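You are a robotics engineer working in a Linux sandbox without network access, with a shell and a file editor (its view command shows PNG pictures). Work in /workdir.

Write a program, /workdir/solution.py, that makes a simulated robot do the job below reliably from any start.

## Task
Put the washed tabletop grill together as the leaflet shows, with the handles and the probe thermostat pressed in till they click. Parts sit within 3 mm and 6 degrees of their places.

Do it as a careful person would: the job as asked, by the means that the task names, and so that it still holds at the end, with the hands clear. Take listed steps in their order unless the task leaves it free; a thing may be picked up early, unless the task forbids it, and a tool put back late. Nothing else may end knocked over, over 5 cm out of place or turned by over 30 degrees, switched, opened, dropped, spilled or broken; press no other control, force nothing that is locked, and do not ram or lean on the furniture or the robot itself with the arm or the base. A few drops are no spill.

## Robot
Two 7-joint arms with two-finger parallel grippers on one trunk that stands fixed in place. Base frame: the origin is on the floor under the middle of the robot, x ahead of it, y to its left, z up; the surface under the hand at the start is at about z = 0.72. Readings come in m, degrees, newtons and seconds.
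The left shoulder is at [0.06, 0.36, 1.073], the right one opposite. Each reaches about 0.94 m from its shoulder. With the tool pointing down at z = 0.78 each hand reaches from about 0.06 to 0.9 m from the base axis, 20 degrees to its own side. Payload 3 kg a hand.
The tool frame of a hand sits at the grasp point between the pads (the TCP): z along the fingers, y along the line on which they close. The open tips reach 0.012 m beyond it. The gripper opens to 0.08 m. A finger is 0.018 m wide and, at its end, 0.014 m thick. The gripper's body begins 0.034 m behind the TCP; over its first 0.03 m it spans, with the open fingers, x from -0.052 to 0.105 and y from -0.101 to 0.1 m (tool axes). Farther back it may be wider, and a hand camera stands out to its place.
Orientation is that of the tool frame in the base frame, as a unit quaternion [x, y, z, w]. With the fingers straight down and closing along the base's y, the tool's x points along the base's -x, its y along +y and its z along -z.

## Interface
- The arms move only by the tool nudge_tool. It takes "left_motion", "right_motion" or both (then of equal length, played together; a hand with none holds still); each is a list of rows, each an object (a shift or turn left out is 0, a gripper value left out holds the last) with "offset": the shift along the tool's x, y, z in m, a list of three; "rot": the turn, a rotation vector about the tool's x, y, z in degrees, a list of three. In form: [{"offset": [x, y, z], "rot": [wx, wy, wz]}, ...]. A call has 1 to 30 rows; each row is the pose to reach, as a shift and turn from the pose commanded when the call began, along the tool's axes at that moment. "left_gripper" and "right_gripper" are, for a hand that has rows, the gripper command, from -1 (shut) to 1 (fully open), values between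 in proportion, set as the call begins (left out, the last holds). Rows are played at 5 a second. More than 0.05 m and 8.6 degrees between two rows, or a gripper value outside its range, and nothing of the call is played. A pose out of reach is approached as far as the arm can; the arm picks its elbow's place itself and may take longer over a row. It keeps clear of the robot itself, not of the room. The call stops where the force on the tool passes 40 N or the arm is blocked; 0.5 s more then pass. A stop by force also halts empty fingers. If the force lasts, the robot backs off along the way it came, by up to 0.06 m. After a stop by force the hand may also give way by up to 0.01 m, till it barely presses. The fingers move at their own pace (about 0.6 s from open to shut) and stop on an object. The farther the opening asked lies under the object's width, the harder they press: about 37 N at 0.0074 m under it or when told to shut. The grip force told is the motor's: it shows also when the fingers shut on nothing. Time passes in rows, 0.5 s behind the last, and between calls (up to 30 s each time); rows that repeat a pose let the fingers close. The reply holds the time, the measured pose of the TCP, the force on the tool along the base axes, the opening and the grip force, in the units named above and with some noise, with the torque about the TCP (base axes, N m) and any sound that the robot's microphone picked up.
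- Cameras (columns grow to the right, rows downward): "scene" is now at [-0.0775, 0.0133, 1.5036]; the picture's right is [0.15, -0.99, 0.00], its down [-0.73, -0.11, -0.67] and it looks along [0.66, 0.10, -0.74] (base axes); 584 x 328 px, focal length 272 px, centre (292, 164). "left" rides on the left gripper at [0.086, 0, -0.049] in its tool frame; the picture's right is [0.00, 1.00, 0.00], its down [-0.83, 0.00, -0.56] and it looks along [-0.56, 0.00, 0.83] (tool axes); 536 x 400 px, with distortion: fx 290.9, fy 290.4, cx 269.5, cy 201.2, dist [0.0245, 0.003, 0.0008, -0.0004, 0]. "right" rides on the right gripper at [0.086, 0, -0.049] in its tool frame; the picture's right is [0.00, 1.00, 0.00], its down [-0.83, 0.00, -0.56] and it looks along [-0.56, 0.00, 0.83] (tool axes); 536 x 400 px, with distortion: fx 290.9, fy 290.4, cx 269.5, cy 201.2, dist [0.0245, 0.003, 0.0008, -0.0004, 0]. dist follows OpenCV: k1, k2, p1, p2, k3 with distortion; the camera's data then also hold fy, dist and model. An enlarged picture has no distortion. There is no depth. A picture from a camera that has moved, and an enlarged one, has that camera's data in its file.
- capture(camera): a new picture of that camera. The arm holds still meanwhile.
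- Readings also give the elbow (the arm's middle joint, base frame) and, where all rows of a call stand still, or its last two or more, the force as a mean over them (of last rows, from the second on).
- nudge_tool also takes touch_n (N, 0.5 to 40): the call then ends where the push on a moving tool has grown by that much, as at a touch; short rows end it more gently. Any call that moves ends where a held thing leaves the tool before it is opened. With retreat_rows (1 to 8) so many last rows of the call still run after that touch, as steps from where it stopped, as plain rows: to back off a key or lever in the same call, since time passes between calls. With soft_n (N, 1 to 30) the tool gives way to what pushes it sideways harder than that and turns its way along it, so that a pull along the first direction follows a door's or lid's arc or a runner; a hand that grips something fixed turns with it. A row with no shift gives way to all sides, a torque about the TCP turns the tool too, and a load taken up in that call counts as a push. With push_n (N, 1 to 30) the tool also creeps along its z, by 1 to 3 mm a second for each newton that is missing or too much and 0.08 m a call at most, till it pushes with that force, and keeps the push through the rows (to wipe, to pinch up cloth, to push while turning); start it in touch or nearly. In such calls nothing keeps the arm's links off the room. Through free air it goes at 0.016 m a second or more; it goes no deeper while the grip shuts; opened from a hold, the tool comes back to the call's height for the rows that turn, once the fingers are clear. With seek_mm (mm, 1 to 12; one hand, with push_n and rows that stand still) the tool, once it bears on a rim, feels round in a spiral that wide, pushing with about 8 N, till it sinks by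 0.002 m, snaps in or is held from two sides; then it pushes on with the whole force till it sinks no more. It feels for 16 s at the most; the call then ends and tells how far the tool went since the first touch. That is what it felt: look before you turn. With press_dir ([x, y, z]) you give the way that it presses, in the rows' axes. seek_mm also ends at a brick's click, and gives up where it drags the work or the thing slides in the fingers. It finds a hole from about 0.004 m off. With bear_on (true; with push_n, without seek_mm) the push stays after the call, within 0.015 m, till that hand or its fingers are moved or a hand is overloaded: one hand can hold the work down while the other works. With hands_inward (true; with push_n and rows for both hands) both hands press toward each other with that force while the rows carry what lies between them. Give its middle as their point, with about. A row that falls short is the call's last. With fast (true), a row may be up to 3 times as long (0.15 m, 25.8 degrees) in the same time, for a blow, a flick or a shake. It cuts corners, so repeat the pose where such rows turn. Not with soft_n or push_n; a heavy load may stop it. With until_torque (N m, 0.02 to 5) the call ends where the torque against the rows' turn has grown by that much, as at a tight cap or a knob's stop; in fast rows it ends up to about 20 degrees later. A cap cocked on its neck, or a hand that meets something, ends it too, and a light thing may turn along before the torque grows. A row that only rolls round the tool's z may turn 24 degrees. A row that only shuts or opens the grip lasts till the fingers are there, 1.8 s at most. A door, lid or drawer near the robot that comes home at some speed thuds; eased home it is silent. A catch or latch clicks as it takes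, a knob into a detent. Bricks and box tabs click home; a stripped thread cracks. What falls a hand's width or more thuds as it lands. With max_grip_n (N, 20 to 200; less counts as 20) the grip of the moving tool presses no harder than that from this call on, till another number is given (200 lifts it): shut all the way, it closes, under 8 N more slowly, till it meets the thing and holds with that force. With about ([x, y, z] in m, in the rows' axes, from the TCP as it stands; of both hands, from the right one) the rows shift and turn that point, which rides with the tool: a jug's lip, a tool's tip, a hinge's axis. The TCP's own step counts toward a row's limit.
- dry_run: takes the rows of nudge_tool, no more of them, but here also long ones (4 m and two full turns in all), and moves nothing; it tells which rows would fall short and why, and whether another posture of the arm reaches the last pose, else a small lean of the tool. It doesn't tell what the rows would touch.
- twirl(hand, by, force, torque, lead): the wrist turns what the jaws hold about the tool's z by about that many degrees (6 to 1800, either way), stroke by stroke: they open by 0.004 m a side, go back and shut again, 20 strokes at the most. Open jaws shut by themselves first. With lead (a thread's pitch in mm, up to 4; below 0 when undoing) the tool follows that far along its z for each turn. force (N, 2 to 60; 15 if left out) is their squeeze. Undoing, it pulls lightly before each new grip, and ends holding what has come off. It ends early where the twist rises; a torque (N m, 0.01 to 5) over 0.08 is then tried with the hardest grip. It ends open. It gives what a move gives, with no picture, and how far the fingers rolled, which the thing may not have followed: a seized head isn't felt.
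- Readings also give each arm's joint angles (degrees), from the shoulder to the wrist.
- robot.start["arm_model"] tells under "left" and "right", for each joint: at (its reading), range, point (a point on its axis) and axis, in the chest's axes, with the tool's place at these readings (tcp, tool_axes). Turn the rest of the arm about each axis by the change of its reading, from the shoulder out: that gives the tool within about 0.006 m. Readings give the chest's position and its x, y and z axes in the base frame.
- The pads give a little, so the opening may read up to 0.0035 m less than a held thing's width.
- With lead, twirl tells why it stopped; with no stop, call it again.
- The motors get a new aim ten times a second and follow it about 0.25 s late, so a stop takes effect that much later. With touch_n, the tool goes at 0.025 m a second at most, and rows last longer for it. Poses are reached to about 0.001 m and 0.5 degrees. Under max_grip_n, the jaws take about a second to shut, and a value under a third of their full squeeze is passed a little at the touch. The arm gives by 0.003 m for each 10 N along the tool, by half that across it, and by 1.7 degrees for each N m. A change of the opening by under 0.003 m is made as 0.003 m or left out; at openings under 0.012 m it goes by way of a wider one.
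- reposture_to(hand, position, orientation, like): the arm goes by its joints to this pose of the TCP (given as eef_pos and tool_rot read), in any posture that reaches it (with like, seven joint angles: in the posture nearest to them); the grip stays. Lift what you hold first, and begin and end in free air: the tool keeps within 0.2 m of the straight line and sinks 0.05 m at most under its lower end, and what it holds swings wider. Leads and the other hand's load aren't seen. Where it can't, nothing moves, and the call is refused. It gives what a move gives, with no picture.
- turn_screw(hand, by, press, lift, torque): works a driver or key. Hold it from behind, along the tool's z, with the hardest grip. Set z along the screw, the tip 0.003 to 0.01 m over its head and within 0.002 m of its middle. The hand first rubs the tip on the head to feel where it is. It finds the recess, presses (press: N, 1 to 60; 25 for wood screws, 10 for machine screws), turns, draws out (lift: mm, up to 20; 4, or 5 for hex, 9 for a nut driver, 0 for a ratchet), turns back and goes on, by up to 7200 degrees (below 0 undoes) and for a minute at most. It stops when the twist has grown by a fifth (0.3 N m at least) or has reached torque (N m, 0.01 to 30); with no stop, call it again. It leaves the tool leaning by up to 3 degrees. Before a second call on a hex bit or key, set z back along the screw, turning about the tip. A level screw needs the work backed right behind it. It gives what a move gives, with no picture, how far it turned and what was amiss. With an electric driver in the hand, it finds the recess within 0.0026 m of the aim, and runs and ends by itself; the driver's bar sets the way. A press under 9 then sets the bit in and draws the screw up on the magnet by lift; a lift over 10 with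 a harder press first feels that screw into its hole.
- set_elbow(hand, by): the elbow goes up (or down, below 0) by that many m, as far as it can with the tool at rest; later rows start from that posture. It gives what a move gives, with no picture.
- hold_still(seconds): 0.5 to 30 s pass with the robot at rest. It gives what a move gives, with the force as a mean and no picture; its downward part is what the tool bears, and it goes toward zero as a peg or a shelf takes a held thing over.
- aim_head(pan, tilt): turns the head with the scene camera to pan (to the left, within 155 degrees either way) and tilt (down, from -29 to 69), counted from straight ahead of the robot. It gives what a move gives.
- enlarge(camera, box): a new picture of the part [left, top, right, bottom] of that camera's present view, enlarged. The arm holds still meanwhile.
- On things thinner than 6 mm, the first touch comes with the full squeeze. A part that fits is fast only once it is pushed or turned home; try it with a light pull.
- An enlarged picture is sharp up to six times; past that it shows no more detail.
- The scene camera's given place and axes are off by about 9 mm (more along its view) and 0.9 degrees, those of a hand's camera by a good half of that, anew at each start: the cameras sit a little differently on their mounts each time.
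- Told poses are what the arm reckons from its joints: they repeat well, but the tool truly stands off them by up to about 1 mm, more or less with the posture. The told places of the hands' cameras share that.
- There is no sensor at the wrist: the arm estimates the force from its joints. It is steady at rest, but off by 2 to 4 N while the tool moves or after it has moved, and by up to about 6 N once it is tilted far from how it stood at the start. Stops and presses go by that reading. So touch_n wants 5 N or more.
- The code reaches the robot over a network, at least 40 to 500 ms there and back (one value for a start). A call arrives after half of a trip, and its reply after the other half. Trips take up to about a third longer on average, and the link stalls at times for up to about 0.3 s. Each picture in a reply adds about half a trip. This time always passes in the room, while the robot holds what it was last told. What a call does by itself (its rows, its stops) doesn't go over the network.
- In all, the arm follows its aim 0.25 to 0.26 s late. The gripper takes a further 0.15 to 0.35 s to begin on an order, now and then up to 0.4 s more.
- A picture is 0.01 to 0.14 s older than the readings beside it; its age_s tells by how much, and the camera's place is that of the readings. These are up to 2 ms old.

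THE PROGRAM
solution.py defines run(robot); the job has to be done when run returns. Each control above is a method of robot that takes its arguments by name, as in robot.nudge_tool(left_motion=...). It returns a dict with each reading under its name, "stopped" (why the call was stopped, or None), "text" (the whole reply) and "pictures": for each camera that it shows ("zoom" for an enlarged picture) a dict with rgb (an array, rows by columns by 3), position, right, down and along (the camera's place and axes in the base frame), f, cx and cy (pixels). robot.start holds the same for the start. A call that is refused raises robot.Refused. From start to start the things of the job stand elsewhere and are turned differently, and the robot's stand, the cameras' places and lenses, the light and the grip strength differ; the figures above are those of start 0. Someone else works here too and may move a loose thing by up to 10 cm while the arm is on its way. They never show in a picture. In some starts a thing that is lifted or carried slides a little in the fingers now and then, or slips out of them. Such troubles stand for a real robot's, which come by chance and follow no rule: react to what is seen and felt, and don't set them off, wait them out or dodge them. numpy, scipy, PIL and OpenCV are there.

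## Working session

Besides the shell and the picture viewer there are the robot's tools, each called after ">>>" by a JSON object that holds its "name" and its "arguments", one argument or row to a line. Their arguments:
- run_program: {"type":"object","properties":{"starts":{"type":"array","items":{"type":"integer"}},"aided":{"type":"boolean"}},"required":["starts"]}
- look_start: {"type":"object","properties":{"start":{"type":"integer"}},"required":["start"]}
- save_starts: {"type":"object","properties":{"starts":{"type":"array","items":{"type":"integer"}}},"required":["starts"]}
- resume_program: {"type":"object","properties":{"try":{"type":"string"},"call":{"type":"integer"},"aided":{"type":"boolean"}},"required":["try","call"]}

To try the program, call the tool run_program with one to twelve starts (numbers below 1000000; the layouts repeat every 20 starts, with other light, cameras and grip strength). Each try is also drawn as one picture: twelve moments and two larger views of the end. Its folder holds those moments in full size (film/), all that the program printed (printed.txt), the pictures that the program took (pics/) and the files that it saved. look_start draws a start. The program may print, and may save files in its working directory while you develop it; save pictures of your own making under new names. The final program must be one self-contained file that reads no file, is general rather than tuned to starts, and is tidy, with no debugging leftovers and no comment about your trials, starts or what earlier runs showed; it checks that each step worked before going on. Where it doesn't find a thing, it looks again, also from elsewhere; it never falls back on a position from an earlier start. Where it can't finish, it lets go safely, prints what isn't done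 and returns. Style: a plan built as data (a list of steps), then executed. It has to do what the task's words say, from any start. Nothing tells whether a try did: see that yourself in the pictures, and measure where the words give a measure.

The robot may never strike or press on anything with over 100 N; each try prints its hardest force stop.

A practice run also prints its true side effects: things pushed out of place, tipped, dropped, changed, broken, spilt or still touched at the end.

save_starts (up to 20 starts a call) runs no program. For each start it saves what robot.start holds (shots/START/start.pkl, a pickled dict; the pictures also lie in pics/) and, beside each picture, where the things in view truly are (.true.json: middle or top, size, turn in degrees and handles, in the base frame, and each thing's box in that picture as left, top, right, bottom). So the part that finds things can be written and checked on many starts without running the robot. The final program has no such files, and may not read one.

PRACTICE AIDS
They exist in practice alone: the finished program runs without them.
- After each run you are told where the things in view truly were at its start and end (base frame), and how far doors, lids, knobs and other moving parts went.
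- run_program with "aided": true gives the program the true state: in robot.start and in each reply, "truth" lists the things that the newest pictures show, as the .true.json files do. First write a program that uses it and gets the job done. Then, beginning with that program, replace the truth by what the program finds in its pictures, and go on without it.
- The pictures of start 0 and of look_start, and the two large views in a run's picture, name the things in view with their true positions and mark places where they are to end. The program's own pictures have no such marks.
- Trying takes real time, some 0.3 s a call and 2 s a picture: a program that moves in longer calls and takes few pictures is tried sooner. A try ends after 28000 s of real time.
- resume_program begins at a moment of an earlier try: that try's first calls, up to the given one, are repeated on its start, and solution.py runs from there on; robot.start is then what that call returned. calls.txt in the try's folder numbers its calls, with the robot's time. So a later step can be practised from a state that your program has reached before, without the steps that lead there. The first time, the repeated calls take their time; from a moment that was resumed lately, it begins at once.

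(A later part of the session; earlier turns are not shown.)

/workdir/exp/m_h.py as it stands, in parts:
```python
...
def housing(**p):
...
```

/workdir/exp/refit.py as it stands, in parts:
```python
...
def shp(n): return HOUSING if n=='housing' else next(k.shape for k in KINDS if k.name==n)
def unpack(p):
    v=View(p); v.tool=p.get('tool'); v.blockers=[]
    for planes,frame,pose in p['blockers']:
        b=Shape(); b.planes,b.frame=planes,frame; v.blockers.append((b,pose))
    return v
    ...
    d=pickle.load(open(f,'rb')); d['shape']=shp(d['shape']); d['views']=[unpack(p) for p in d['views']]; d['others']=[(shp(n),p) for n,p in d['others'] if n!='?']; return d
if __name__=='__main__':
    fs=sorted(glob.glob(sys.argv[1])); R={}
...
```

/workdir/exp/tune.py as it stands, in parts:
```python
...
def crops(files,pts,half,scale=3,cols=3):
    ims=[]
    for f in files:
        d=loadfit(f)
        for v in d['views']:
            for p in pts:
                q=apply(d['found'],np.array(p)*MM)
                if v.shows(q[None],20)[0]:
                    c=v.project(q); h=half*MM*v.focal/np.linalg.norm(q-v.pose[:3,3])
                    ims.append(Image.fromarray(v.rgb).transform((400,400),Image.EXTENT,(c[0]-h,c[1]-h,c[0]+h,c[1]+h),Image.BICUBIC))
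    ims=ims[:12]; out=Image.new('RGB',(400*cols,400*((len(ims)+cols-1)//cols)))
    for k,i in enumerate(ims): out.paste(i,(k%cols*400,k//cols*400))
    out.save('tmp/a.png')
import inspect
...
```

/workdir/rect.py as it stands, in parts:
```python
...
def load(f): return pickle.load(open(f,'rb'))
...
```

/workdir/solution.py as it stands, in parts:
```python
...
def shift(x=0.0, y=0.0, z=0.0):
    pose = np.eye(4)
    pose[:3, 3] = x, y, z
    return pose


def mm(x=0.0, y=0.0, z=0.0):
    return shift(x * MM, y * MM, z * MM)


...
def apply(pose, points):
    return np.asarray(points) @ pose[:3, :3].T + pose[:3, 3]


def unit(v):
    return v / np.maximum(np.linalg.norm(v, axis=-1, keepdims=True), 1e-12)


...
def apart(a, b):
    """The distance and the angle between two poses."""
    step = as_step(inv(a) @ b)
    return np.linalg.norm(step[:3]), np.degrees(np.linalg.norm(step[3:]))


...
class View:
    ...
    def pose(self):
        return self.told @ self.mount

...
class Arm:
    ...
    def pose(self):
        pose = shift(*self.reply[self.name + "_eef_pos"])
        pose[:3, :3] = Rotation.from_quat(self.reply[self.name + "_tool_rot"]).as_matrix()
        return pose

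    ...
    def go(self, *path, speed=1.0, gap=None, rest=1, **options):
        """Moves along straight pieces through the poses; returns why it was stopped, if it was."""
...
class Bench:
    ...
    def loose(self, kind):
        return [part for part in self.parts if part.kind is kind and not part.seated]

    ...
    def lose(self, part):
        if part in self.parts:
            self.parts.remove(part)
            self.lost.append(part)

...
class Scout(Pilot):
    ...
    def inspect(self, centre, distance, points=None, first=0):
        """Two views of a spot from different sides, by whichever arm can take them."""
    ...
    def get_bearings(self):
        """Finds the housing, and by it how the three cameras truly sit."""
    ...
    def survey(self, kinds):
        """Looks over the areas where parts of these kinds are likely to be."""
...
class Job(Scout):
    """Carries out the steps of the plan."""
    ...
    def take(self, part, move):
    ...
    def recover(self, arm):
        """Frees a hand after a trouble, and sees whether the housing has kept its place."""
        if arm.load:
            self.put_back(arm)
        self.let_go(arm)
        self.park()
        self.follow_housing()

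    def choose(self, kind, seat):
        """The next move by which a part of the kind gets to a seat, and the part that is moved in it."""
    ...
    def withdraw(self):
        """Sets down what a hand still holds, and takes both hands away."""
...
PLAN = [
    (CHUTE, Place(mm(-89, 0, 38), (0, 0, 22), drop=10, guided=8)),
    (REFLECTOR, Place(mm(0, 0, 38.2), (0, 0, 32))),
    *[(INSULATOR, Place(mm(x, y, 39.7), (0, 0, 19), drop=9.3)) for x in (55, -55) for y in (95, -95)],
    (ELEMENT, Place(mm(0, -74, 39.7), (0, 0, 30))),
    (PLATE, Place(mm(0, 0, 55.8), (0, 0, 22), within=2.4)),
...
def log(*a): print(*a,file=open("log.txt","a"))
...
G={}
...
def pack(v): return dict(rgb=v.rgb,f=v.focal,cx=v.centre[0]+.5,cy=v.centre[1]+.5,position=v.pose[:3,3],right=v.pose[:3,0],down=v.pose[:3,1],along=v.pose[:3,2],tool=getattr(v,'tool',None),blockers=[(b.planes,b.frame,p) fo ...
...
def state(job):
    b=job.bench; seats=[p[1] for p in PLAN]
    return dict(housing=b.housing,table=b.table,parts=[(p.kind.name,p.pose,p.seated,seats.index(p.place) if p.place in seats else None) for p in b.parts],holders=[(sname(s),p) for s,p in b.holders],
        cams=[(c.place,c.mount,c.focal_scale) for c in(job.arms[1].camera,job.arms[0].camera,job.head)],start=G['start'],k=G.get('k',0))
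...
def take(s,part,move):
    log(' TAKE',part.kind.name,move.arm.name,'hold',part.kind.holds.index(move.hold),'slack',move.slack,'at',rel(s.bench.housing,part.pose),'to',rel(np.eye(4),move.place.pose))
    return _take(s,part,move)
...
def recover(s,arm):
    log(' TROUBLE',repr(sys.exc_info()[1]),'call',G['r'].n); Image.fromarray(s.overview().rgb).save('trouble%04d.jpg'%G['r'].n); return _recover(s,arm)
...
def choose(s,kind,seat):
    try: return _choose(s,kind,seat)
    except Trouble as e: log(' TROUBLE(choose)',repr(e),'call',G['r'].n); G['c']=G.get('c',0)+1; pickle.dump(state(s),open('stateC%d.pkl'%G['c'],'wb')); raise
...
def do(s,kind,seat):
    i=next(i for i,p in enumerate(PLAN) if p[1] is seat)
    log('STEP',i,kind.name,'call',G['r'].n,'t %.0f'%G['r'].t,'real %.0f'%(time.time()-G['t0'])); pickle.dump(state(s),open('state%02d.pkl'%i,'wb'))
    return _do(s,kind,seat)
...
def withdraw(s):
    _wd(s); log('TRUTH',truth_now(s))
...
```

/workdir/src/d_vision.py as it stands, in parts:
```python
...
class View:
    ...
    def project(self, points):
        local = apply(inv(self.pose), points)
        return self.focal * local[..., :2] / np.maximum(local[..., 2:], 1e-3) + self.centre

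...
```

```bash
cd /workdir && cat > exp/e11.py <<'E'
# drop survey: let parts fall soon after the lift, and save pictures with the truth
def _run(robot):
    job=Job(robot); job.get_bearings(); job.survey([k for k,_ in PLAN]); B=job.bench; job.find=lambda k:None
    rng=np.random.default_rng(int(B.housing[0,3]*1e6))
    for n,i in enumerate([0,2,3,8,9,14,15,6,10,11,12,4]):
        kind,seat=PLAN[i]
        if time.time()-G['t0']>1700: break
        if not B.loose(kind): continue
        log('DROP',n,kind.name,'real %.0f'%(time.time()-G['t0'])); arm=None
        try:
            part,move=job.choose(kind,seat); arm=move.arm; p0=part.pose; job.take(part,move)
            mode=rng.choice(3,p=(.35,.25,.4)); to=unit((apply(B.housing@seat.pose,(0,0,0))-part.middle)*(1,1,0))
            if mode: arm.move(mm(z=rng.uniform(10,25) if mode==1 else rng.uniform(45,65))@arm.pose)
            if mode==2: arm.move(shift(*to*rng.uniform(.0,.05))@arm.pose,speed=.8)
            last=arm.pose@arm.grip; arm.load=None
            arm.go(shift(*(to*.05 if mode==2 else Z*.008))@arm.pose,gap=arm.opening+5,speed=.25 if mode==2 else .06)
            B.parts.remove(part); arm.move(arm.pose@mm(z=-60),speed=.5)
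            spot=apply(last,kind.shape.middle); spot[2]=B.table[2,3]+.02; views=[]; truths=[]
            for dist,first in((.3,0),(.22,3)):
                views+=job.inspect(spot,dist,first=first); 
                a=max(job.arms,key=lambda a:apart(a.pose,a.home)[0]); truths+=robot.capture(camera=a.name).get('truth',[])
            pickle.dump(dict(kind=kind.name,mode=mode,origin=p0,last=last,views=[pack(v) for v in views],truth=truths,state=state(job)),open('drop%02d.pkl'%n,'wb'))
        except Trouble as e:
            log(' TROUBLE',repr(e))
            if isinstance(e,Lost): B.lose(e.part)
            if arm:
                try: job.recover(arm)
                except Trouble: pass
    job.withdraw()
E
./mk exp/e11.py && python3 -c "import ast;ast.parse(open('solution.py').read())"
```

```text
(no output)
```

>>> {"name": "run_program", "arguments": {
  "starts": [0,1,3,5,7,9,10,11,13,15,16,17],
  "aided": true
}}

```text
start 0: the program ran to its end; ended at 635 s after 276 calls; force stops 0; side effects: none; picture: runs/020_start0/film.png
truly, at the start (base frame, m): grill housing middle [0.615, 0.265, 0.751], turned -90.0 degrees; cooking plate middle [0.516, 0.624, 0.739], turned -91.0 degrees; heat reflector middle [0.695, 0.62, 0.735], turned -91.0 degrees; insulator middle [0.482, 0.105, 0.733], turned -153.0 degrees; insulator middle [0.6, 0.007, 0.739], turned -90.0 degrees; insulator middle [0.6, -0.036, 0.739], turned -90.0 degrees; insulator middle [0.6, -0.079, 0.739], turned -90.0 degrees; heating element middle [0.736, -0.036, 0.737], turned -90.0 degrees; grease chute middle [0.6, -0.128, 0.739], turned -90.0 degrees; grease cup middle [0.504, -0.075, 0.739], turned -90.0 degrees; bun warmer middle [0.685, -0.242, 0.733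], turned 174.0 degrees; long splash guard middle [0.802, 0.269, 0.759], turned -96.0 degrees; sloped splash guard middle [0.777, 0.272, 0.759], turned -96.0 degrees; sloped splash guard middle [0.752, 0.274, 0.759], turned -96.0 degrees; carrying handle middle [0.655, 0.018, 0.751], turned 0.0 degrees; carrying handle middle [0.655, -0.092, 0.751], turned 0.0 degrees
truly, at the end (base frame, m): grill housing middle [0.521, 0.271, 0.751], turned -88.0 degrees; cooking plate middle [0.516, 0.624, 0.739], turned -91.0 degrees; heat reflector middle [0.695, 0.62, 0.735], turned -91.0 degrees; insulator middle [0.482, 0.105, 0.733], turned -153.0 degrees; insulator middle [0.588, 0.04, 0.734], turned -158.0 degrees; insulator middle [0.6, -0.036, 0.739], turned -90.0 degrees; insulator middle [0.601, -0.079, 0.739], turned -91.0 degrees; heating element middle [0.704, -0.002, 0.734], turned -90.0 degrees; grease chute middle [0.578, -0.083, 0.733], turned -87.0 degrees; grease cup middle [0.498, -0.036, 0.739], turned -90.0 degrees; bun warmer middle [0.685, -0.242, 0.733], turned 174.0 degrees; long splash guard middle [0.8, 0.269, 0.758], turned -95.0 degrees; sloped splash guard middle [0.775, 0.272, 0.758], turned -95.0 degrees; sloped splash guard middle [0.75, 0.274, 0.758], turned -95.0 degrees; carrying handle middle [0.655, 0.018, 0.751], turned 0.0 degrees; carrying handle middle [0.655, -0.092, 0.751], turned 0.0 degrees

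start 1: the program ran to its end; ended at 557 s after 275 calls; force stops 0; side effects: none; picture: runs/020_start1/film.png
truly, at the start (base frame, m): grill housing middle [0.615, 0.165, 0.751], turned -90.0 degrees; cooking plate middle [0.528, 0.498, 0.739], turned -85.0 degrees; heat reflector middle [0.706, 0.515, 0.735], turned -85.0 degrees; insulator middle [0.634, -0.043, 0.739], turned 171.0 degrees; insulator middle [0.614, -0.094, 0.739], turned -85.0 degrees; insulator middle [0.628, -0.151, 0.739], turned -52.0 degrees; insulator middle [0.621, -0.179, 0.739], turned -85.0 degrees; heating element middle [0.753, -0.125, 0.737], turned -85.0 degrees; grease chute middle [0.625, -0.228, 0.739], turned -85.0 degrees; grease cup middle [0.547, -0.171, 0.739], turned -172.0 degrees; bun warmer middle [0.645, -0.281, 0.736], turned 5.0 degrees; long splash guard middle [0.792, 0.138, 0.759], turned -91.0 degrees; sloped splash guard middle [0.767, 0.138, 0.759], turned -91.0 degrees; sloped splash guard middle [0.742, 0.139, 0.759], turned -91.0 degrees; carrying handle middle [0.668, -0.078, 0.751], turned 5.0 degrees; carrying handle middle [0.677, -0.188, 0.751], turned 5.0 degrees
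truly, at the end (base frame, m): grill housing middle [0.615, 0.165, 0.751], turned -90.0 degrees; cooking plate middle [0.528, 0.498, 0.739], turned -85.0 degrees; heat reflector middle [0.706, 0.515, 0.735], turned -85.0 degrees; insulator middle [0.64, 0.008, 0.783], turned 171.0 degrees; insulator middle [0.614, -0.095, 0.739], turned -85.0 degrees; insulator middle [0.611, -0.147, 0.739], turned -53.0 degrees; insulator middle [0.621, -0.179, 0.739], turned -85.0 degrees; heating element middle [0.752, -0.125, 0.737], turned -85.0 degrees; grease chute middle [0.645, -0.233, 0.733], turned -89.0 degrees; grease cup middle [0.546, -0.171, 0.739], turned -172.0 degrees; bun warmer middle [0.645, -0.281, 0.736], turned 5.0 degrees; long splash guard middle [0.792, 0.138, 0.759], turned -91.0 degrees; sloped splash guard middle [0.774, 0.137, 0.758], turned -91.0 degrees; sloped splash guard middle [0.741, 0.139, 0.759], turned -91.0 degrees; carrying handle middle [0.636, -0.117, 0.745], turned 3.0 degrees; carrying handle middle [0.657, -0.139, 0.752], turned 7.0 degrees

start 3: the program ran to its end; ended at 675 s after 297 calls; force stops 0; side effects: none; picture: runs/020_start3/film.png
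truly, at the start (base frame, m): grill housing middle [0.615, 0.115, 0.751], turned -90.0 degrees; cooking plate middle [0.519, 0.454, 0.739], turned -84.0 degrees; heat reflector middle [0.705, 0.498, 0.735], turned 84.0 degrees; insulator middle [0.695, -0.191, 0.739], turned -42.0 degrees; insulator middle [0.553, -0.222, 0.739], turned -91.0 degrees; insulator middle [0.614, -0.104, 0.739], turned 158.0 degrees; insulator middle [0.6, -0.229, 0.739], turned -90.0 degrees; heating element middle [0.791, -0.18, 0.734], turned -95.0 degrees; grease chute middle [0.6, -0.278, 0.739], turned -90.0 degrees; grease cup middle [0.481, -0.236, 0.739], turned -5.0 degrees; bun warmer middle [0.587, -0.401, 0.733], turned -19.0 degrees; long splash guard middle [0.807, 0.081, 0.759], turned -94.0 degrees; sloped splash guard middle [0.782, 0.083, 0.759], turned -94.0 degrees; sloped splash guard middle [0.757, 0.084, 0.759], turned -94.0 degrees; carrying handle middle [0.655, -0.132, 0.751], turned 0.0 degrees; carrying handle middle [0.655, -0.242, 0.751], turned 0.0 degrees
truly, at the end (base frame, m): grill housing middle [0.615, 0.115, 0.751], turned -90.0 degrees; cooking plate middle [0.519, 0.454, 0.739], turned -84.0 degrees; heat reflector middle [0.705, 0.498, 0.735], turned 84.0 degrees; insulator middle [0.691, -0.184, 0.739], turned -42.0 degrees; insulator middle [0.553, -0.222, 0.739], turned -91.0 degrees; insulator middle [0.624, -0.051, 0.728], turned 180.0 degrees; insulator middle [0.6, -0.229, 0.739], turned -90.0 degrees; heating element middle [0.791, -0.18, 0.734], turned -96.0 degrees; grease chute middle [0.591, -0.269, 0.733], turned -90.0 degrees; grease cup middle [0.481, -0.228, 0.739], turned -5.0 degrees; bun warmer middle [0.587, -0.401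, 0.733], turned -19.0 degrees; long splash guard middle [0.782, 0.083, 0.756], turned -94.0 degrees; sloped splash guard middle [0.726, 0.11, 0.754], turned -92.0 degrees; sloped splash guard middle [0.754, 0.082, 0.758], turned -94.0 degrees; carrying handle middle [0.682, -0.104, 0.739], turned -177.0 degrees; carrying handle middle [0.655, -0.242, 0.751], turned 0.0 degrees

start 5: the program ran to its end; ended at 672 s after 301 calls; force stops 0; side effects: none; picture: runs/020_start5/film.png
truly, at the start (base frame, m): grill housing middle [0.515, 0.065, 0.751], turned -90.0 degrees; cooking plate middle [0.435, 0.406, 0.739], turned -86.0 degrees; heat reflector middle [0.649, 0.468, 0.735], turned -86.0 degrees; insulator middle [0.483, -0.137, 0.739], turned 88.0 degrees; insulator middle [0.512, -0.194, 0.739], turned -172.0 degrees; insulator middle [0.5, -0.236, 0.739], turned -90.0 degrees; insulator middle [0.5, -0.279, 0.739], turned -90.0 degrees; heating element middle [0.68, -0.376, 0.734], turned 92.0 degrees; grease chute middle [0.513, -0.323, 0.739], turned 85.0 degrees; grease cup middle [0.406, -0.282, 0.739], turned -130.0 degrees; bun warmer middle [0.47, -0.439, 0.733], turned 18.0 degrees; long splash guard middle [0.698, 0.068, 0.759], turned -89.0 degrees; sloped splash guard middle [0.673, 0.067, 0.759], turned -89.0 degrees; sloped splash guard middle [0.648, 0.066, 0.759], turned -89.0 degrees; carrying handle middle [0.555, -0.182, 0.751], turned 0.0 degrees; carrying handle middle [0.555, -0.292, 0.751], turned 0.0 degrees
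truly, at the end (base frame, m): grill housing middle [0.515, 0.065, 0.751], turned -90.0 degrees; cooking plate middle [0.435, 0.406, 0.739], turned -86.0 degrees; heat reflector middle [0.649, 0.468, 0.735], turned -86.0 degrees; insulator middle [0.473, -0.118, 0.735], turned 30.0 degrees; insulator middle [0.523, -0.162, 0.739], turned -171.0 degrees; insulator middle [0.5, -0.236, 0.739], turned -90.0 degrees; insulator middle [0.5, -0.28, 0.739], turned -90.0 degrees; heating element middle [0.68, -0.376, 0.734], turned 92.0 degrees; grease chute middle [0.503, -0.28, 0.765], turned 86.0 degrees; grease cup middle [0.408, -0.27, 0.739], turned -129.0 degrees; bun warmer middle [0.47, -0.439, 0.733], turned 18.0 degrees; long splash guard middle [0.696, 0.067, 0.758], turned -89.0 degrees; sloped splash guard middle [0.674, 0.068, 0.759], turned -89.0 degrees; sloped splash guard middle [0.648, 0.066, 0.759], turned -89.0 degrees; carrying handle middle [0.555, -0.181, 0.751], turned 0.0 degrees; carrying handle middle [0.55, -0.266, 0.763], turned 0.0 degrees

start 7: the program ran to its end; ended at 536 s after 259 calls; force stops 0; side effects: none; picture: runs/020_start7/film.png
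truly, at the start (base frame, m): grill housing middle [0.565, 0.165, 0.751], turned -90.0 degrees; cooking plate middle [0.493, 0.541, 0.739], turned -92.0 degrees; heat reflector middle [0.66, 0.564, 0.735], turned -93.0 degrees; insulator middle [0.569, -0.038, 0.739], turned 21.0 degrees; insulator middle [0.538, -0.18, 0.739], turned 22.0 degrees; insulator middle [0.55, -0.136, 0.739], turned -90.0 degrees; insulator middle [0.533, -0.041, 0.739], turned 37.0 degrees; heating element middle [0.686, -0.136, 0.737], turned -90.0 degrees; grease chute middle [0.432, 0.006, 0.733], turned 68.0 degrees; grease cup middle [0.454, -0.175, 0.739], turned -90.0 degrees; bun warmer middle [0.565, -0.282, 0.736], turned 0.0 degrees; long splash guard middle [0.764, 0.161, 0.759], turned -93.0 degrees; sloped splash guard middle [0.739, 0.163, 0.759], turned -93.0 degrees; sloped splash guard middle [0.714, 0.164, 0.759], turned -93.0 degrees; carrying handle middle [0.605, -0.082, 0.751], turned 0.0 degrees; carrying handle middle [0.605, -0.192, 0.751], turned 0.0 degrees
truly, at the end (base frame, m): grill housing middle [0.565, 0.165, 0.751], turned -90.0 degrees; cooking plate middle [0.493, 0.541, 0.739], turned -92.0 degrees; heat reflector middle [0.66, 0.564, 0.735], turned -93.0 degrees; insulator middle [0.569, -0.038, 0.739], turned 21.0 degrees; insulator middle [0.526, -0.234, 0.739], turned 16.0 degrees; insulator middle [0.562, -0.101, 0.739], turned -90.0 degrees; insulator middle [0.53, 0.004, 0.783], turned 37.0 degrees; heating element middle [0.686, -0.136, 0.737], turned -90.0 degrees; grease chute middle [0.432, 0.006, 0.733], turned 68.0 degrees; grease cup middle [0.45, -0.174, 0.739], turned -90.0 degrees; bun warmer middle [0.565, -0.282, 0.736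], turned 0.0 degrees; long splash guard middle [0.763, 0.161, 0.759], turned -93.0 degrees; sloped splash guard middle [0.718, 0.173, 0.772], turned -93.0 degrees; sloped splash guard middle [0.713, 0.164, 0.759], turned -93.0 degrees; carrying handle middle [0.605, -0.082, 0.751], turned 0.0 degrees; carrying handle middle [0.577, -0.193, 0.739], turned 180.0 degrees

start 9: the program ran to its end; ended at 550 s after 269 calls; force stops 0; side effects: none; picture: runs/020_start9/film.png
truly, at the start (base frame, m): grill housing middle [0.565, 0.215, 0.751], turned -90.0 degrees; cooking plate middle [0.481, 0.562, 0.739], turned -98.0 degrees; heat reflector middle [0.659, 0.538, 0.735], turned -98.0 degrees; insulator middle [0.55, 0.0, 0.739], turned -90.0 degrees; insulator middle [0.55, -0.043, 0.739], turned -90.0 degrees; insulator middle [0.531, -0.092, 0.739], turned 52.0 degrees; insulator middle [0.55, -0.129, 0.739], turned -90.0 degrees; heating element middle [0.686, -0.085, 0.737], turned -90.0 degrees; grease chute middle [0.55, -0.178, 0.739], turned -90.0 degrees; grease cup middle [0.455, -0.125, 0.739], turned -90.0 degrees; bun warmer middle [0.565, -0.232, 0.736], turned 0.0 degrees; long splash guard middle [0.758, 0.18, 0.759], turned -97.0 degrees; sloped splash guard middle [0.733, 0.183, 0.759], turned -97.0 degrees; sloped splash guard middle [0.708, 0.186, 0.759], turned -97.0 degrees; carrying handle middle [0.605, -0.032, 0.751], turned 0.0 degrees; carrying handle middle [0.605, -0.142, 0.751], turned 0.0 degrees
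truly, at the end (base frame, m): grill housing middle [0.565, 0.215, 0.751], turned -90.0 degrees; cooking plate middle [0.481, 0.562, 0.739], turned -98.0 degrees; heat reflector middle [0.659, 0.538, 0.735], turned -98.0 degrees; insulator middle [0.545, 0.041, 0.728], turned -179.0 degrees; insulator middle [0.55, -0.043, 0.739], turned -90.0 degrees; insulator middle [0.531, -0.094, 0.739], turned 53.0 degrees; insulator middle [0.55, -0.128, 0.739], turned -88.0 degrees; heating element middle [0.686, -0.086, 0.737], turned -90.0 degrees; grease chute middle [0.547, -0.157, 0.739], turned -91.0 degrees; grease cup middle [0.455, -0.125, 0.739], turned -89.0 degrees; bun warmer middle [0.565, -0.232, 0.736], turned 0.0 degrees; long splash guard middle [0.756, 0.178, 0.758], turned -97.0 degrees; sloped splash guard middle [0.71, 0.197, 0.772], turned -97.0 degrees; sloped splash guard middle [0.706, 0.187, 0.758], turned -97.0 degrees; carrying handle middle [0.604, -0.032, 0.751], turned 0.0 degrees; carrying handle middle [0.601, -0.191, 0.767], turned -1.0 degrees

start 10: the program ran to its end; ended at 604 s after 294 calls; force stops 0; side effects: none; picture: runs/020_start10/film.png
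truly, at the start (base frame, m): grill housing middle [0.665, 0.165, 0.751], turned -90.0 degrees; cooking plate middle [0.595, 0.54, 0.739], turned -90.0 degrees; heat reflector middle [0.774, 0.539, 0.735], turned -90.0 degrees; insulator middle [0.65, -0.05, 0.739], turned -90.0 degrees; insulator middle [0.65, -0.093, 0.739], turned -90.0 degrees; insulator middle [0.665, -0.136, 0.739], turned -14.0 degrees; insulator middle [0.65, -0.179, 0.739], turned -90.0 degrees; heating element middle [0.832, -0.197, 0.734], turned -175.0 degrees; grease chute middle [0.65, -0.228, 0.739], turned -90.0 degrees; grease cup middle [0.533, -0.177, 0.739], turned 132.0 degrees; bun warmer middle [0.698, -0.337, 0.733], turned 156.0 degrees; long splash guard middle [0.861, 0.119, 0.759], turned -90.0 degrees; sloped splash guard middle [0.836, 0.119, 0.759], turned -90.0 degrees; sloped splash guard middle [0.811, 0.119, 0.759], turned -90.0 degrees; carrying handle middle [0.705, -0.082, 0.751], turned 0.0 degrees; carrying handle middle [0.705, -0.192, 0.751], turned 0.0 degrees
truly, at the end (base frame, m): grill housing middle [0.665, 0.165, 0.751], turned -90.0 degrees; cooking plate middle [0.595, 0.54, 0.739], turned -90.0 degrees; heat reflector middle [0.774, 0.539, 0.735], turned -90.0 degrees; insulator middle [0.674, -0.023, 0.732], turned -38.0 degrees; insulator middle [0.668, -0.067, 0.734], turned -24.0 degrees; insulator middle [0.665, -0.137, 0.739], turned -13.0 degrees; insulator middle [0.65, -0.179, 0.739], turned -90.0 degrees; heating element middle [0.829, -0.191, 0.734], turned -175.0 degrees; grease chute middle [0.65, -0.227, 0.739], turned -90.0 degrees; grease cup middle [0.534, -0.177, 0.739], turned 132.0 degrees; bun warmer middle [0.698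, -0.337, 0.733], turned 156.0 degrees; long splash guard middle [0.861, 0.119, 0.758], turned -88.0 degrees; sloped splash guard middle [0.809, 0.15, 0.772], turned -86.0 degrees; sloped splash guard middle [0.811, 0.118, 0.758], turned -88.0 degrees; carrying handle middle [0.704, -0.083, 0.751], turned 0.0 degrees; carrying handle middle [0.705, -0.192, 0.751], turned 0.0 degrees

start 11: the program ran to its end; ended at 558 s after 291 calls; force stops 0; side effects: none; picture: runs/020_start11/film.png
truly, at the start (base frame, m): grill housing middle [0.665, 0.115, 0.751], turned -90.0 degrees; cooking plate middle [0.593, 0.535, 0.739], turned -111.0 degrees; heat reflector middle [0.786, 0.436, 0.735], turned -95.0 degrees; insulator middle [0.697, -0.113, 0.739], turned 45.0 degrees; insulator middle [0.746, -0.074, 0.733], turned 20.0 degrees; insulator middle [0.679, -0.195, 0.739], turned -89.0 degrees; insulator middle [0.68, -0.238, 0.739], turned -89.0 degrees; heating element middle [0.815, -0.193, 0.737], turned -89.0 degrees; grease chute middle [0.68, -0.287, 0.739], turned -89.0 degrees; grease cup middle [0.584, -0.235, 0.739], turned -89.0 degrees; bun warmer middle [0.696, -0.341, 0.736], turned 1.0 degrees; long splash guard middle [0.861, 0.061, 0.759], turned -96.0 degrees; sloped splash guard middle [0.836, 0.064, 0.759], turned -96.0 degrees; sloped splash guard middle [0.811, 0.066, 0.759], turned -96.0 degrees; carrying handle middle [0.734, -0.14, 0.751], turned 1.0 degrees; carrying handle middle [0.735, -0.25, 0.751], turned 1.0 degrees
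truly, at the end (base frame, m): grill housing middle [0.665, 0.115, 0.751], turned -90.0 degrees; cooking plate middle [0.593, 0.535, 0.739], turned -111.0 degrees; heat reflector middle [0.786, 0.436, 0.735], turned -95.0 degrees; insulator middle [0.698, -0.113, 0.739], turned 45.0 degrees; insulator middle [0.723, -0.038, 0.728], turned 0.0 degrees; insulator middle [0.679, -0.195, 0.739], turned -90.0 degrees; insulator middle [0.683, -0.218, 0.739], turned -90.0 degrees; heating element middle [0.815, -0.193, 0.737], turned -89.0 degrees; grease chute middle [0.681, -0.287, 0.739], turned -89.0 degrees; grease cup middle [0.585, -0.202, 0.739], turned -89.0 degrees; bun warmer middle [0.696, -0.341, 0.736], turned 1.0 degrees; long splash guard middle [0.891, 0.06, 0.735], turned -92.0 degrees; sloped splash guard middle [0.822, 0.074, 0.77], turned -91.0 degrees; sloped splash guard middle [0.816, 0.063, 0.758], turned -92.0 degrees; carrying handle middle [0.679, -0.107, 0.734], turned 11.0 degrees; carrying handle middle [0.735, -0.25, 0.751], turned 1.0 degrees

start 13: the program ran to its end; ended at 571 s after 293 calls; force stops 0; side effects: none; picture: runs/020_start13/film.png
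truly, at the start (base frame, m): grill housing middle [0.515, 0.215, 0.751], turned -90.0 degrees; cooking plate middle [0.39, 0.621, 0.738], turned 84.0 degrees; heat reflector middle [0.626, 0.54, 0.735], turned -79.0 degrees; insulator middle [0.457, -0.206, 0.739], turned -45.0 degrees; insulator middle [0.515, -0.014, 0.739], turned -145.0 degrees; insulator middle [0.415, -0.196, 0.739], turned 72.0 degrees; insulator middle [0.606, -0.197, 0.739], turned 167.0 degrees; heating element middle [0.636, -0.086, 0.737], turned -90.0 degrees; grease chute middle [0.527, -0.223, 0.739], turned -58.0 degrees; grease cup middle [0.404, -0.125, 0.739], turned -90.0 degrees; bun warmer middle [0.492, -0.323, 0.73], turned -166.0 degrees; long splash guard middle [0.71, 0.233, 0.759], turned -89.0 degrees; sloped splash guard middle [0.685, 0.232, 0.759], turned -89.0 degrees; sloped splash guard middle [0.66, 0.232, 0.759], turned -89.0 degrees; carrying handle middle [0.555, -0.032, 0.751], turned 0.0 degrees; carrying handle middle [0.555, -0.142, 0.751], turned 0.0 degrees
truly, at the end (base frame, m): grill housing middle [0.515, 0.215, 0.751], turned -90.0 degrees; cooking plate middle [0.39, 0.621, 0.738], turned 84.0 degrees; heat reflector middle [0.626, 0.54, 0.735], turned -79.0 degrees; insulator middle [0.457, -0.206, 0.739], turned -45.0 degrees; insulator middle [0.513, -0.011, 0.739], turned -144.0 degrees; insulator middle [0.415, -0.196, 0.739], turned 72.0 degrees; insulator middle [0.606, -0.197, 0.739], turned 167.0 degrees; heating element middle [0.636, -0.086, 0.737], turned -90.0 degrees; grease chute middle [0.527, -0.212, 0.739], turned -58.0 degrees; grease cup middle [0.409, -0.095, 0.739], turned -91.0 degrees; bun warmer middle [0.492,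 -0.323, 0.73], turned -166.0 degrees; long splash guard middle [0.687, 0.23, 0.771], turned -90.0 degrees; sloped splash guard middle [0.683, 0.232, 0.758], turned -90.0 degrees; sloped splash guard middle [0.66, 0.232, 0.759], turned -90.0 degrees; carrying handle middle [0.498, -0.012, 0.734], turned 88.0 degrees; carrying handle middle [0.548, -0.11, 0.762], turned 0.0 degrees

start 15: the program ran to its end; ended at 628 s after 294 calls; force stops 0; side effects: none; picture: runs/020_start15/film.png
truly, at the start (base frame, m): grill housing middle [0.665, 0.265, 0.751], turned -90.0 degrees; cooking plate middle [0.611, 0.642, 0.739], turned -95.0 degrees; heat reflector middle [0.789, 0.628, 0.735], turned -95.0 degrees; insulator middle [0.627, 0.051, 0.739], turned 140.0 degrees; insulator middle [0.636, -0.037, 0.739], turned 98.0 degrees; insulator middle [0.67, -0.039, 0.739], turned -100.0 degrees; insulator middle [0.657, -0.079, 0.739], turned -86.0 degrees; heating element middle [0.84, -0.138, 0.734], turned 94.0 degrees; grease chute middle [0.66, -0.128, 0.739], turned -86.0 degrees; grease cup middle [0.561, -0.082, 0.739], turned -86.0 degrees; bun warmer middle [0.653, -0.243, 0.733], turned -151.0 degrees; long splash guard middle [0.853, 0.307, 0.759], turned -88.0 degrees; sloped splash guard middle [0.828, 0.306, 0.759], turned -88.0 degrees; sloped splash guard middle [0.803, 0.306, 0.759], turned -88.0 degrees; carrying handle middle [0.705, 0.022, 0.751], turned 4.0 degrees; carrying handle middle [0.713, -0.088, 0.751], turned 4.0 degrees
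truly, at the end (base frame, m): grill housing middle [0.665, 0.265, 0.751], turned -90.0 degrees; cooking plate middle [0.611, 0.642, 0.739], turned -95.0 degrees; heat reflector middle [0.789, 0.628, 0.735], turned -95.0 degrees; insulator middle [0.625, 0.079, 0.733], turned 140.0 degrees; insulator middle [0.636, -0.038, 0.739], turned 98.0 degrees; insulator middle [0.67, -0.039, 0.739], turned -100.0 degrees; insulator middle [0.657, -0.079, 0.739], turned -84.0 degrees; heating element middle [0.844, -0.134, 0.734], turned 95.0 degrees; grease chute middle [0.652, -0.112, 0.733], turned -93.0 degrees; grease cup middle [0.575, -0.125, 0.739], turned -85.0 degrees; bun warmer middle [0.653, -0.243, 0.733], turned -151.0 degrees; long splash guard middle [0.848, 0.305, 0.759], turned -86.0 degrees; sloped splash guard middle [0.803, 0.311, 0.766], turned -86.0 degrees; sloped splash guard middle [0.801, 0.3, 0.759], turned -86.0 degrees; carrying handle middle [0.705, 0.021, 0.751], turned 4.0 degrees; carrying handle middle [0.714, -0.088, 0.751], turned 4.0 degrees

start 16: the program ran to its end; ended at 578 s after 300 calls; force stops 0; side effects: none; picture: runs/020_start16/film.png
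truly, at the start (base frame, m): grill housing middle [0.665, 0.165, 0.751], turned -90.0 degrees; cooking plate middle [0.582, 0.527, 0.739], turned -83.0 degrees; heat reflector middle [0.76, 0.55, 0.735], turned -83.0 degrees; insulator middle [0.669, -0.025, 0.733], turned -168.0 degrees; insulator middle [0.637, -0.108, 0.739], turned 44.0 degrees; insulator middle [0.648, -0.143, 0.739], turned -91.0 degrees; insulator middle [0.647, -0.186, 0.739], turned -91.0 degrees; heating element middle [0.784, -0.144, 0.737], turned -91.0 degrees; grease chute middle [0.647, -0.235, 0.739], turned -91.0 degrees; grease cup middle [0.538, -0.181, 0.739], turned 54.0 degrees; bun warmer middle [0.594, -0.317, 0.733], turned -179.0 degrees; long splash guard middle [0.861, 0.158, 0.759], turned -88.0 degrees; sloped splash guard middle [0.836, 0.158, 0.759], turned -88.0 degrees; sloped splash guard middle [0.811, 0.157, 0.759], turned -88.0 degrees; carrying handle middle [0.704, -0.09, 0.751], turned -1.0 degrees; carrying handle middle [0.702, -0.2, 0.751], turned -1.0 degrees
truly, at the end (base frame, m): grill housing middle [0.665, 0.165, 0.751], turned -90.0 degrees; cooking plate middle [0.582, 0.527, 0.739], turned -83.0 degrees; heat reflector middle [0.76, 0.55, 0.735], turned -83.0 degrees; insulator middle [0.67, -0.025, 0.733], turned -160.0 degrees; insulator middle [0.623, -0.089, 0.734], turned 67.0 degrees; insulator middle [0.646, -0.116, 0.739], turned -93.0 degrees; insulator middle [0.647, -0.186, 0.739], turned -91.0 degrees; heating element middle [0.751, -0.079, 0.738], turned -90.0 degrees; grease chute middle [0.646, -0.235, 0.739], turned -90.0 degrees; grease cup middle [0.538, -0.181, 0.739], turned 54.0 degrees; bun warmer middle [0.594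, -0.317, 0.733], turned -179.0 degrees; long splash guard middle [0.815, 0.163, 0.771], turned -87.0 degrees; sloped splash guard middle [0.812, 0.171, 0.771], turned -87.0 degrees; sloped splash guard middle [0.809, 0.156, 0.758], turned -87.0 degrees; carrying handle middle [0.704, -0.09, 0.751], turned -1.0 degrees; carrying handle middle [0.702, -0.2, 0.751], turned -1.0 degrees

start 17: the program ran to its end; ended at 558 s after 291 calls; force stops 0; side effects: none; picture: runs/020_start17/film.png
truly, at the start (base frame, m): grill housing middle [0.515, 0.215, 0.751], turned -90.0 degrees; cooking plate middle [0.417, 0.545, 0.739], turned -84.0 degrees; heat reflector middle [0.595, 0.564, 0.735], turned -84.0 degrees; insulator middle [0.498, -0.028, 0.739], turned 67.0 degrees; insulator middle [0.417, 0.025, 0.733], turned -120.0 degrees; insulator middle [0.506, -0.099, 0.739], turned -90.0 degrees; insulator middle [0.506, -0.142, 0.739], turned -90.0 degrees; heating element middle [0.684, -0.146, 0.737], turned -100.0 degrees; grease chute middle [0.506, -0.191, 0.739], turned -90.0 degrees; grease cup middle [0.407, -0.15, 0.739], turned -173.0 degrees; bun warmer middle [0.463, -0.298, 0.73], turned -21.0 degrees; long splash guard middle [0.714, 0.167, 0.759], turned -94.0 degrees; sloped splash guard middle [0.689, 0.169, 0.759], turned -94.0 degrees; sloped splash guard middle [0.664, 0.17, 0.759], turned -94.0 degrees; carrying handle middle [0.56, -0.044, 0.751], turned 0.0 degrees; carrying handle middle [0.561, -0.154, 0.751], turned 0.0 degrees
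truly, at the end (base frame, m): grill housing middle [0.515, 0.215, 0.751], turned -90.0 degrees; cooking plate middle [0.417, 0.545, 0.739], turned -84.0 degrees; heat reflector middle [0.595, 0.564, 0.735], turned -84.0 degrees; insulator middle [0.499, -0.029, 0.739], turned 67.0 degrees; insulator middle [0.417, 0.025, 0.733], turned -120.0 degrees; insulator middle [0.505, -0.099, 0.739], turned -90.0 degrees; insulator middle [0.505, -0.142, 0.739], turned -90.0 degrees; heating element middle [0.684, -0.146, 0.737], turned -100.0 degrees; grease chute middle [0.505, -0.19, 0.739], turned -90.0 degrees; grease cup middle [0.434, -0.09, 0.739], turned -171.0 degrees; bun warmer middle [0.463, -0.298, 0.73], turned -21.0 degrees; long splash guard middle [0.712, 0.164, 0.758], turned -94.0 degrees; sloped splash guard middle [0.69, 0.169, 0.759], turned -94.0 degrees; sloped splash guard middle [0.625, 0.153, 0.753], turned -89.0 degrees; carrying handle middle [0.561, -0.045, 0.751], turned 0.0 degrees; carrying handle middle [0.56, -0.154, 0.751], turned 0.0 degrees
```

```bash
cd /workdir; grep -h "TROUBLE\|^END" runs/020_*/log.txt | cut -c1-110; grep -n "DROP\|FIT.*housing" runs/020_start0/log.txt | cut -c1-150 | head -20; cat exp/refit.py | head -30
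cat > exp/drops.py <<'E'
from exp.refit import *
def drops(word=''):
    for f in sorted(glob.glob('runs/020_*/drop*.pkl'),key=lambda f:(int(f.split('start')[1].split('/')[0]),f)):
        d=pickle.load(open(f,'rb'))
        if word in d['kind']:
            d['tag']=f.split('start')[1].replace('/drop',':')[:-4]; d['views']=[unpack(v) for v in d['views']]; d['K']=next(k for k,_ in PLAN if k.name==d['kind'])
            others=[apply(p,shp(n).middle) for n,p,_,_ in d['state']['parts'] if n==d['kind']]
            mid=apply(d['last'],d['K'].shape.middle); ts=[t for t in d['truth'] if t['name']==d['kind']]
            ts=[t for t in ts if all(np.linalg.norm(t['centre']-o)>.009 for o in others)] or ts
            d['t']=min(ts,key=lambda t:np.linalg.norm((t['centre']-mid)[:2]),default=None); yield d
def crop(v,c,r=.07,size=200):
    p=v.project(np.array([c]))[0]; h=r*v.focal/np.linalg.norm(v.pose[:3,3]-c); M=np.array([[size/2/h,0,size/2-p[0]*size/2/h],[0,size/2/h,size/2-p[1]*size/2/h]])
    return cv2.warpAffine(v.rgb,M,(size,size),flags=cv2.INTER_CUBIC),M
def sheet(ims,cols):
    ims=ims+[ims[0]*0]*(-len(ims)%cols); cv2.imwrite('tmp/a.png',np.vstack([np.hstack(ims[i:i+cols]) for i in range(0,len(ims),cols)])[...,::-1])
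if __name__=='__main__':
    ims=[]
    for d in drops(sys.argv[1]):
        t=d['t']
        if t is None: print(d['tag'],'no truth'); continue
        if not eval(sys.argv[2]): continue
        for k in eval(sys.argv[3]):
            im,_=crop(d['views'][k],np.array(t['centre']),float(sys.argv[4])); cv2.putText(im,'%s m%d t%s'%(d['tag'],d['mode'],t.get('tilt')),(2,12),0,.45,(255,255,0),1); ims.append(im)
    sheet(ims,int(sys.argv[5]))
E
./py -c "
from exp.drops import *
import collections
R=collections.defaultdict(list)
for d in drops():
    t=d['t']
    if t: R[d['kind']].append('%s:%s/%.0f'%(d['mode'],t.get('tilt'),np.linalg.norm((t['centre']-apply(d['last'],d['K'].shape.middle))[:2])*1000))
    else: R[d['kind']].append('none')
for k in R: print(k,' '.join(sorted(R[k])))
"
```

```text
 TROUBLE Lost('the insulator is not free to be grasped')
 TROUBLE Lost('the insulator is not free to be grasped') call 76
 TROUBLE(choose) Lost('the probe thermostat cannot be brought to its place by either hand') call 145
 TROUBLE Lost('the probe thermostat cannot be brought to its place by either hand')
END t 634 real 931 calls 276
 TROUBLE Lost('the sloped splash guard slipped out of the fingers')
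 TROUBLE Lost('the sloped splash guard slipped out of the fingers') call 230
 TROUBLE Lost('the long splash guard is not free to be grasped')
 TROUBLE Lost('the long splash guard is not free to be grasped') call 260
 TROUBLE Lost('the insulator is not free to be grasped')
 TROUBLE Lost('the insulator is not free to be grasped') call 270
END t 557 real 889 calls 275
 TROUBLE Lost('the sloped splash guard is not where it was')
 TROUBLE Lost('the sloped splash guard is not where it was') call 244
END t 604 real 962 calls 294
 TROUBLE Lost('the sloped splash guard is not where it was')
 TROUBLE Lost('the sloped splash guard is not where it was') call 242
END t 558 real 900 calls 291
 TROUBLE Lost('the heating element is not free to be grasped')
 TROUBLE Lost('the heating element is not free to be grasped') call 213
 TROUBLE Lost('the sloped splash guard is not free to be grasped')
 TROUBLE Lost('the sloped splash guard is not free to be grasped') call 245
END t 571 real 944 calls 293
 TROUBLE Lost('the grease cup is not where it was')
 TROUBLE Lost('the grease cup is not where it was') call 182
END t 627 real 953 calls 294
 TROUBLE Lost('the sloped splash guard is not where it was')
 TROUBLE Lost('the sloped splash guard is not where it was') call 247
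END t 578 real 937 calls 300
 TROUBLE Lost('the grease cup is not where it was')
 TROUBLE Lost('the grease cup is not where it was') call 178
END t 558 real 909 calls 291
 TROUBLE Lost('the sloped splash guard is not where it was')
 TROUBLE Lost('the sloped splash guard is not where it was') call 246
END t 674 real 1003 calls 297
 TROUBLE Lost('the insulator is not free to be grasped')
 TROUBLE Lost('the insulator is not free to be grasped') call 70
END t 671 real 984 calls 301
 TROUBLE Lost('the grease chute is not where it was')
 TROUBLE Lost('the grease chute is not where it was') call 56
 TROUBLE Lost('the insulator did not come between the fingers as it should')
 TROUBLE Lost('the insulator did not come between the fingers as it should') call 67
 TROUBLE Lost('the probe thermostat slipped out of the fingers')
 TROUBLE Lost('the probe thermostat slipped out of the fingers') call 144
 TROUBLE Lost('the grease cup slipped out of the fingers')
 TROUBLE Lost('the grease cup slipped out of the fingers') call 158
 TROUBLE Lost('the sloped splash guard is not where it was')
 TROUBLE Lost('the sloped splash guard is not where it was') call 211
END t 536 real 923 calls 259
 TROUBLE Lost('the insulator is not free to be grasped')
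 TROUBLE Lost('the insulator is not free to be grasped') call 69
 TROUBLE Lost('the heating element is not free to be grasped')
 TROUBLE Lost('the heating element is not free to be grasped') call 194
 TROUBLE Lost('the sloped splash guard is not where it was')
 TROUBLE Lost('the sloped splash guard is not where it was') call 222
END t 550 real 877 calls 269
7:  FIT f001_calibrate_? 0.92/63  moved [ 0.7  0.1 -1.2 -0.  -0.   0. ] in housing [  50.1   64.5  249.5 -161.9  -77.2   -0.9]
12:  FIT f002_calibrate_? 0.98/82  moved [ 1.3 -0.3  0.2  0.1 -0.  -0.1] in housing [ -45.  -103.7  235.3 -105.1  138.     7.1]
14:  FIT f003_get_bearings_housing 0.93/1514  moved [-13.7  -1.4  13.9   0.7   0.9   0.6] in housing [ 3.9 -4.4 17.9  0.5 -0.7 -0.5]
40:  FIT f004_examine_warmer 0.85/930 0.84/413 0.87/517 moved [-0.7 -0.4  0.3  0.1  1.   0. ] in housing [  68.2 -507.8    3.7    0.3    1.5   84. ]
42:DROP 0 grease chute real 417
48:  FIT f005_take_chute 0.94/208  moved [ 0.7  0.6 -1.2 -0.2  0.2 -1. ] in housing [ -17.5 -393.9    7.1   -0.7    1.  -180. ]
63:DROP 1 insulator real 477
67:  FIT f006_take_insulator 0.81/111  moved [ 0.9  0.2 -0.9 -0.4 -0.6 -0. ] in housing [-133.7 -160.8    0.2    0.1    0.1   -4. ]
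68:  FIT f007_take_insulator 0.81/111  moved [ 1.   0.2 -1.  -0.4 -0.6 -0. ] in housing [-133.6 -160.8    0.1    0.1    0.1   -4. ]
77:  FIT f008_follow_housing_housing 0.18/1514  moved [-0.4  4.9  0.  -0.   0.  -0.3] in housing [-0.4  4.9  0.  -0.   0.  -0.3]
78:DROP 2 insulator real 513
81:  FIT f009_take_insulator 0.97/112  moved [ 0.5 -1.5  0.5 -0.3  0.1 -0. ] in housing [  73.7 -265.7    4.     0.2   -0.2    2. ]
97:DROP 3 carrying handle real 566
100:  FIT f010_take_handle 0.98/112  moved [ 1.2 -1.2 -1.  -0.3 -0.1  0.1] in housing [ 123.4 -367.6    5.8   -0.     0.1  -91.4]
114:DROP 4 carrying handle real 608
117:  FIT f011_take_handle 0.94/112  moved [ 0.8 -0.8 -0.6  0.7  0.1 -0.2] in housing [ 128.5 -255.9    6.3    0.4   -0.1   88.4]
130:DROP 5 probe thermostat real 644
133:DROP 6 grease cup real 645
138:  FIT f012_take_cup 0.98/250  moved [ 0.2  2.2  0.3  0.3 -0.4 -0.1] in housing [ -24.2 -343.7    4.4   -0.2   -0.6   -1.5]
153:DROP 7 heating element real 696
from dev import *
import dev
KINDS=[v for v in list(vars(dev).values()) if isinstance(v,Kind)]
def rel(A,B): s=as_step(inv(A)@B); return np.r_[s[:3]*1000,np.degrees(s[3:])].round(1)
def shp(n): return HOUSING if n=='housing' else next(k.shape for k in KINDS if k.name==n)
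def unpack(p):
    v=View(p); v.tool=p.get('tool'); v.blockers=[]
    for planes,frame,pose in p['blockers']:
        b=Shape(); b.planes,b.frame=planes,frame; v.blockers.append((b,pose))
    return v
def loadfit(f):
    d=pickle.load(open(f,'rb')); d['shape']=shp(d['shape']); d['views']=[unpack(p) for p in d['views']]; d['others']=[(shp(n),p) for n,p in d['others'] if n!='?']; return d
if __name__=='__main__':
    fs=sorted(glob.glob(sys.argv[1])); R={}
    for f in fs:
        d=loadfit(f); s=f.split('_')[-1][:5]
        for fin,ne,k in eval(sys.argv[2]):
            Edges.FINEST=fin*MM; dev.NEFF=ne
            r=fit(d['shape'],d['pose'],d['views'],d['doubt']*k,d['others']); m=rel(d['pose'],r.pose)
            s+=' | %.2f %s'%(r.score,' '.join('%4.1f'%x for x in m)); R.setdefault((fin,ne,k),[]).append(np.r_[r.score,abs(m)])
        if len(sys.argv)>3: print(s)
    for k,v in R.items(): print(k,np.mean(v,0),np.min(v,0)[0].round(2))
grease chute 0:0/0 0:0/1 0:0/1 1:0/2 1:81/21 2:0/2 2:0/6 2:0/6 2:81/13 2:81/15 2:81/19
insulator 0:0/0 0:0/0 0:0/0 0:0/1 0:0/1 0:0/1 0:0/1 0:0/1 0:0/2 0:0/2 1:0/0 1:0/1 1:0/1 1:0/2 1:0/2 2:0/13 2:0/5 2:0/6 2:0/6 2:0/7 2:0/8 2:0/8 2:0/8 2:24/16 2:70/15 2:90/22 2:90/30 2:90/31 2:90/34 2:90/35 2:90/6
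carrying handle 0:0/0 0:0/1 0:0/1 0:0/1 0:0/1 0:0/1 0:0/1 0:0/1 0:0/2 0:0/2 0:0/3 0:103/28 1:0/1 1:0/1 1:0/1 1:0/1 2:0/7 2:1/6 2:103/31 2:138/82 2:173/79 2:61/11 2:77/57 2:90/35
grease cup 0:0/1 0:0/1 1:0/1 1:0/3 2:0/10 2:0/10 2:0/26 2:0/4 2:0/6
heating element 0:0/1 0:0/1 0:0/1 0:2/1 0:2/1 1:0/1 1:2/6 2:2/2 2:2/3 2:3/24
sloped splash guard 0:2/1 0:2/1 0:8/1 1:0/5 1:10/2 1:10/2 1:10/3 1:4/0 2:13/13 2:14/10 2:16/13 2:18/10 2:19/14 2:24/13 2:27/3 2:6/1
long splash guard 0:10/1 0:10/2 0:10/3 0:10/3 0:6/1 0:8/3 1:10/5 1:114/29 2:21/17 2:21/3 2:56/22
probe thermostat 2:115/13 2:90/10 none none none none none none none none
```

```bash
cd /workdir && ./py exp/drops.py handle "t['tilt']>0 or t['centre'][2]>.755" "[2,3]" .075 6 && cp tmp/a.png tmp/b.png && ./py exp/drops.py guard "t['tilt']>11" "[2,3]" .11 6
```

```text
Traceback (most recent call last):
  File "/workdir/exp/drops.py", line 23, in <module>
    im,_=crop(d['views'][k],np.array(t['centre']),float(sys.argv[4])); cv2.putText(im,'%s m%d t%s'%(d['tag'],d['mode'],t.get('tilt')),(2,12),0,.45,(255,255,0),1); ims.append(im)
              ~~~~~~~~~~^^^
IndexError: list index out of range
```

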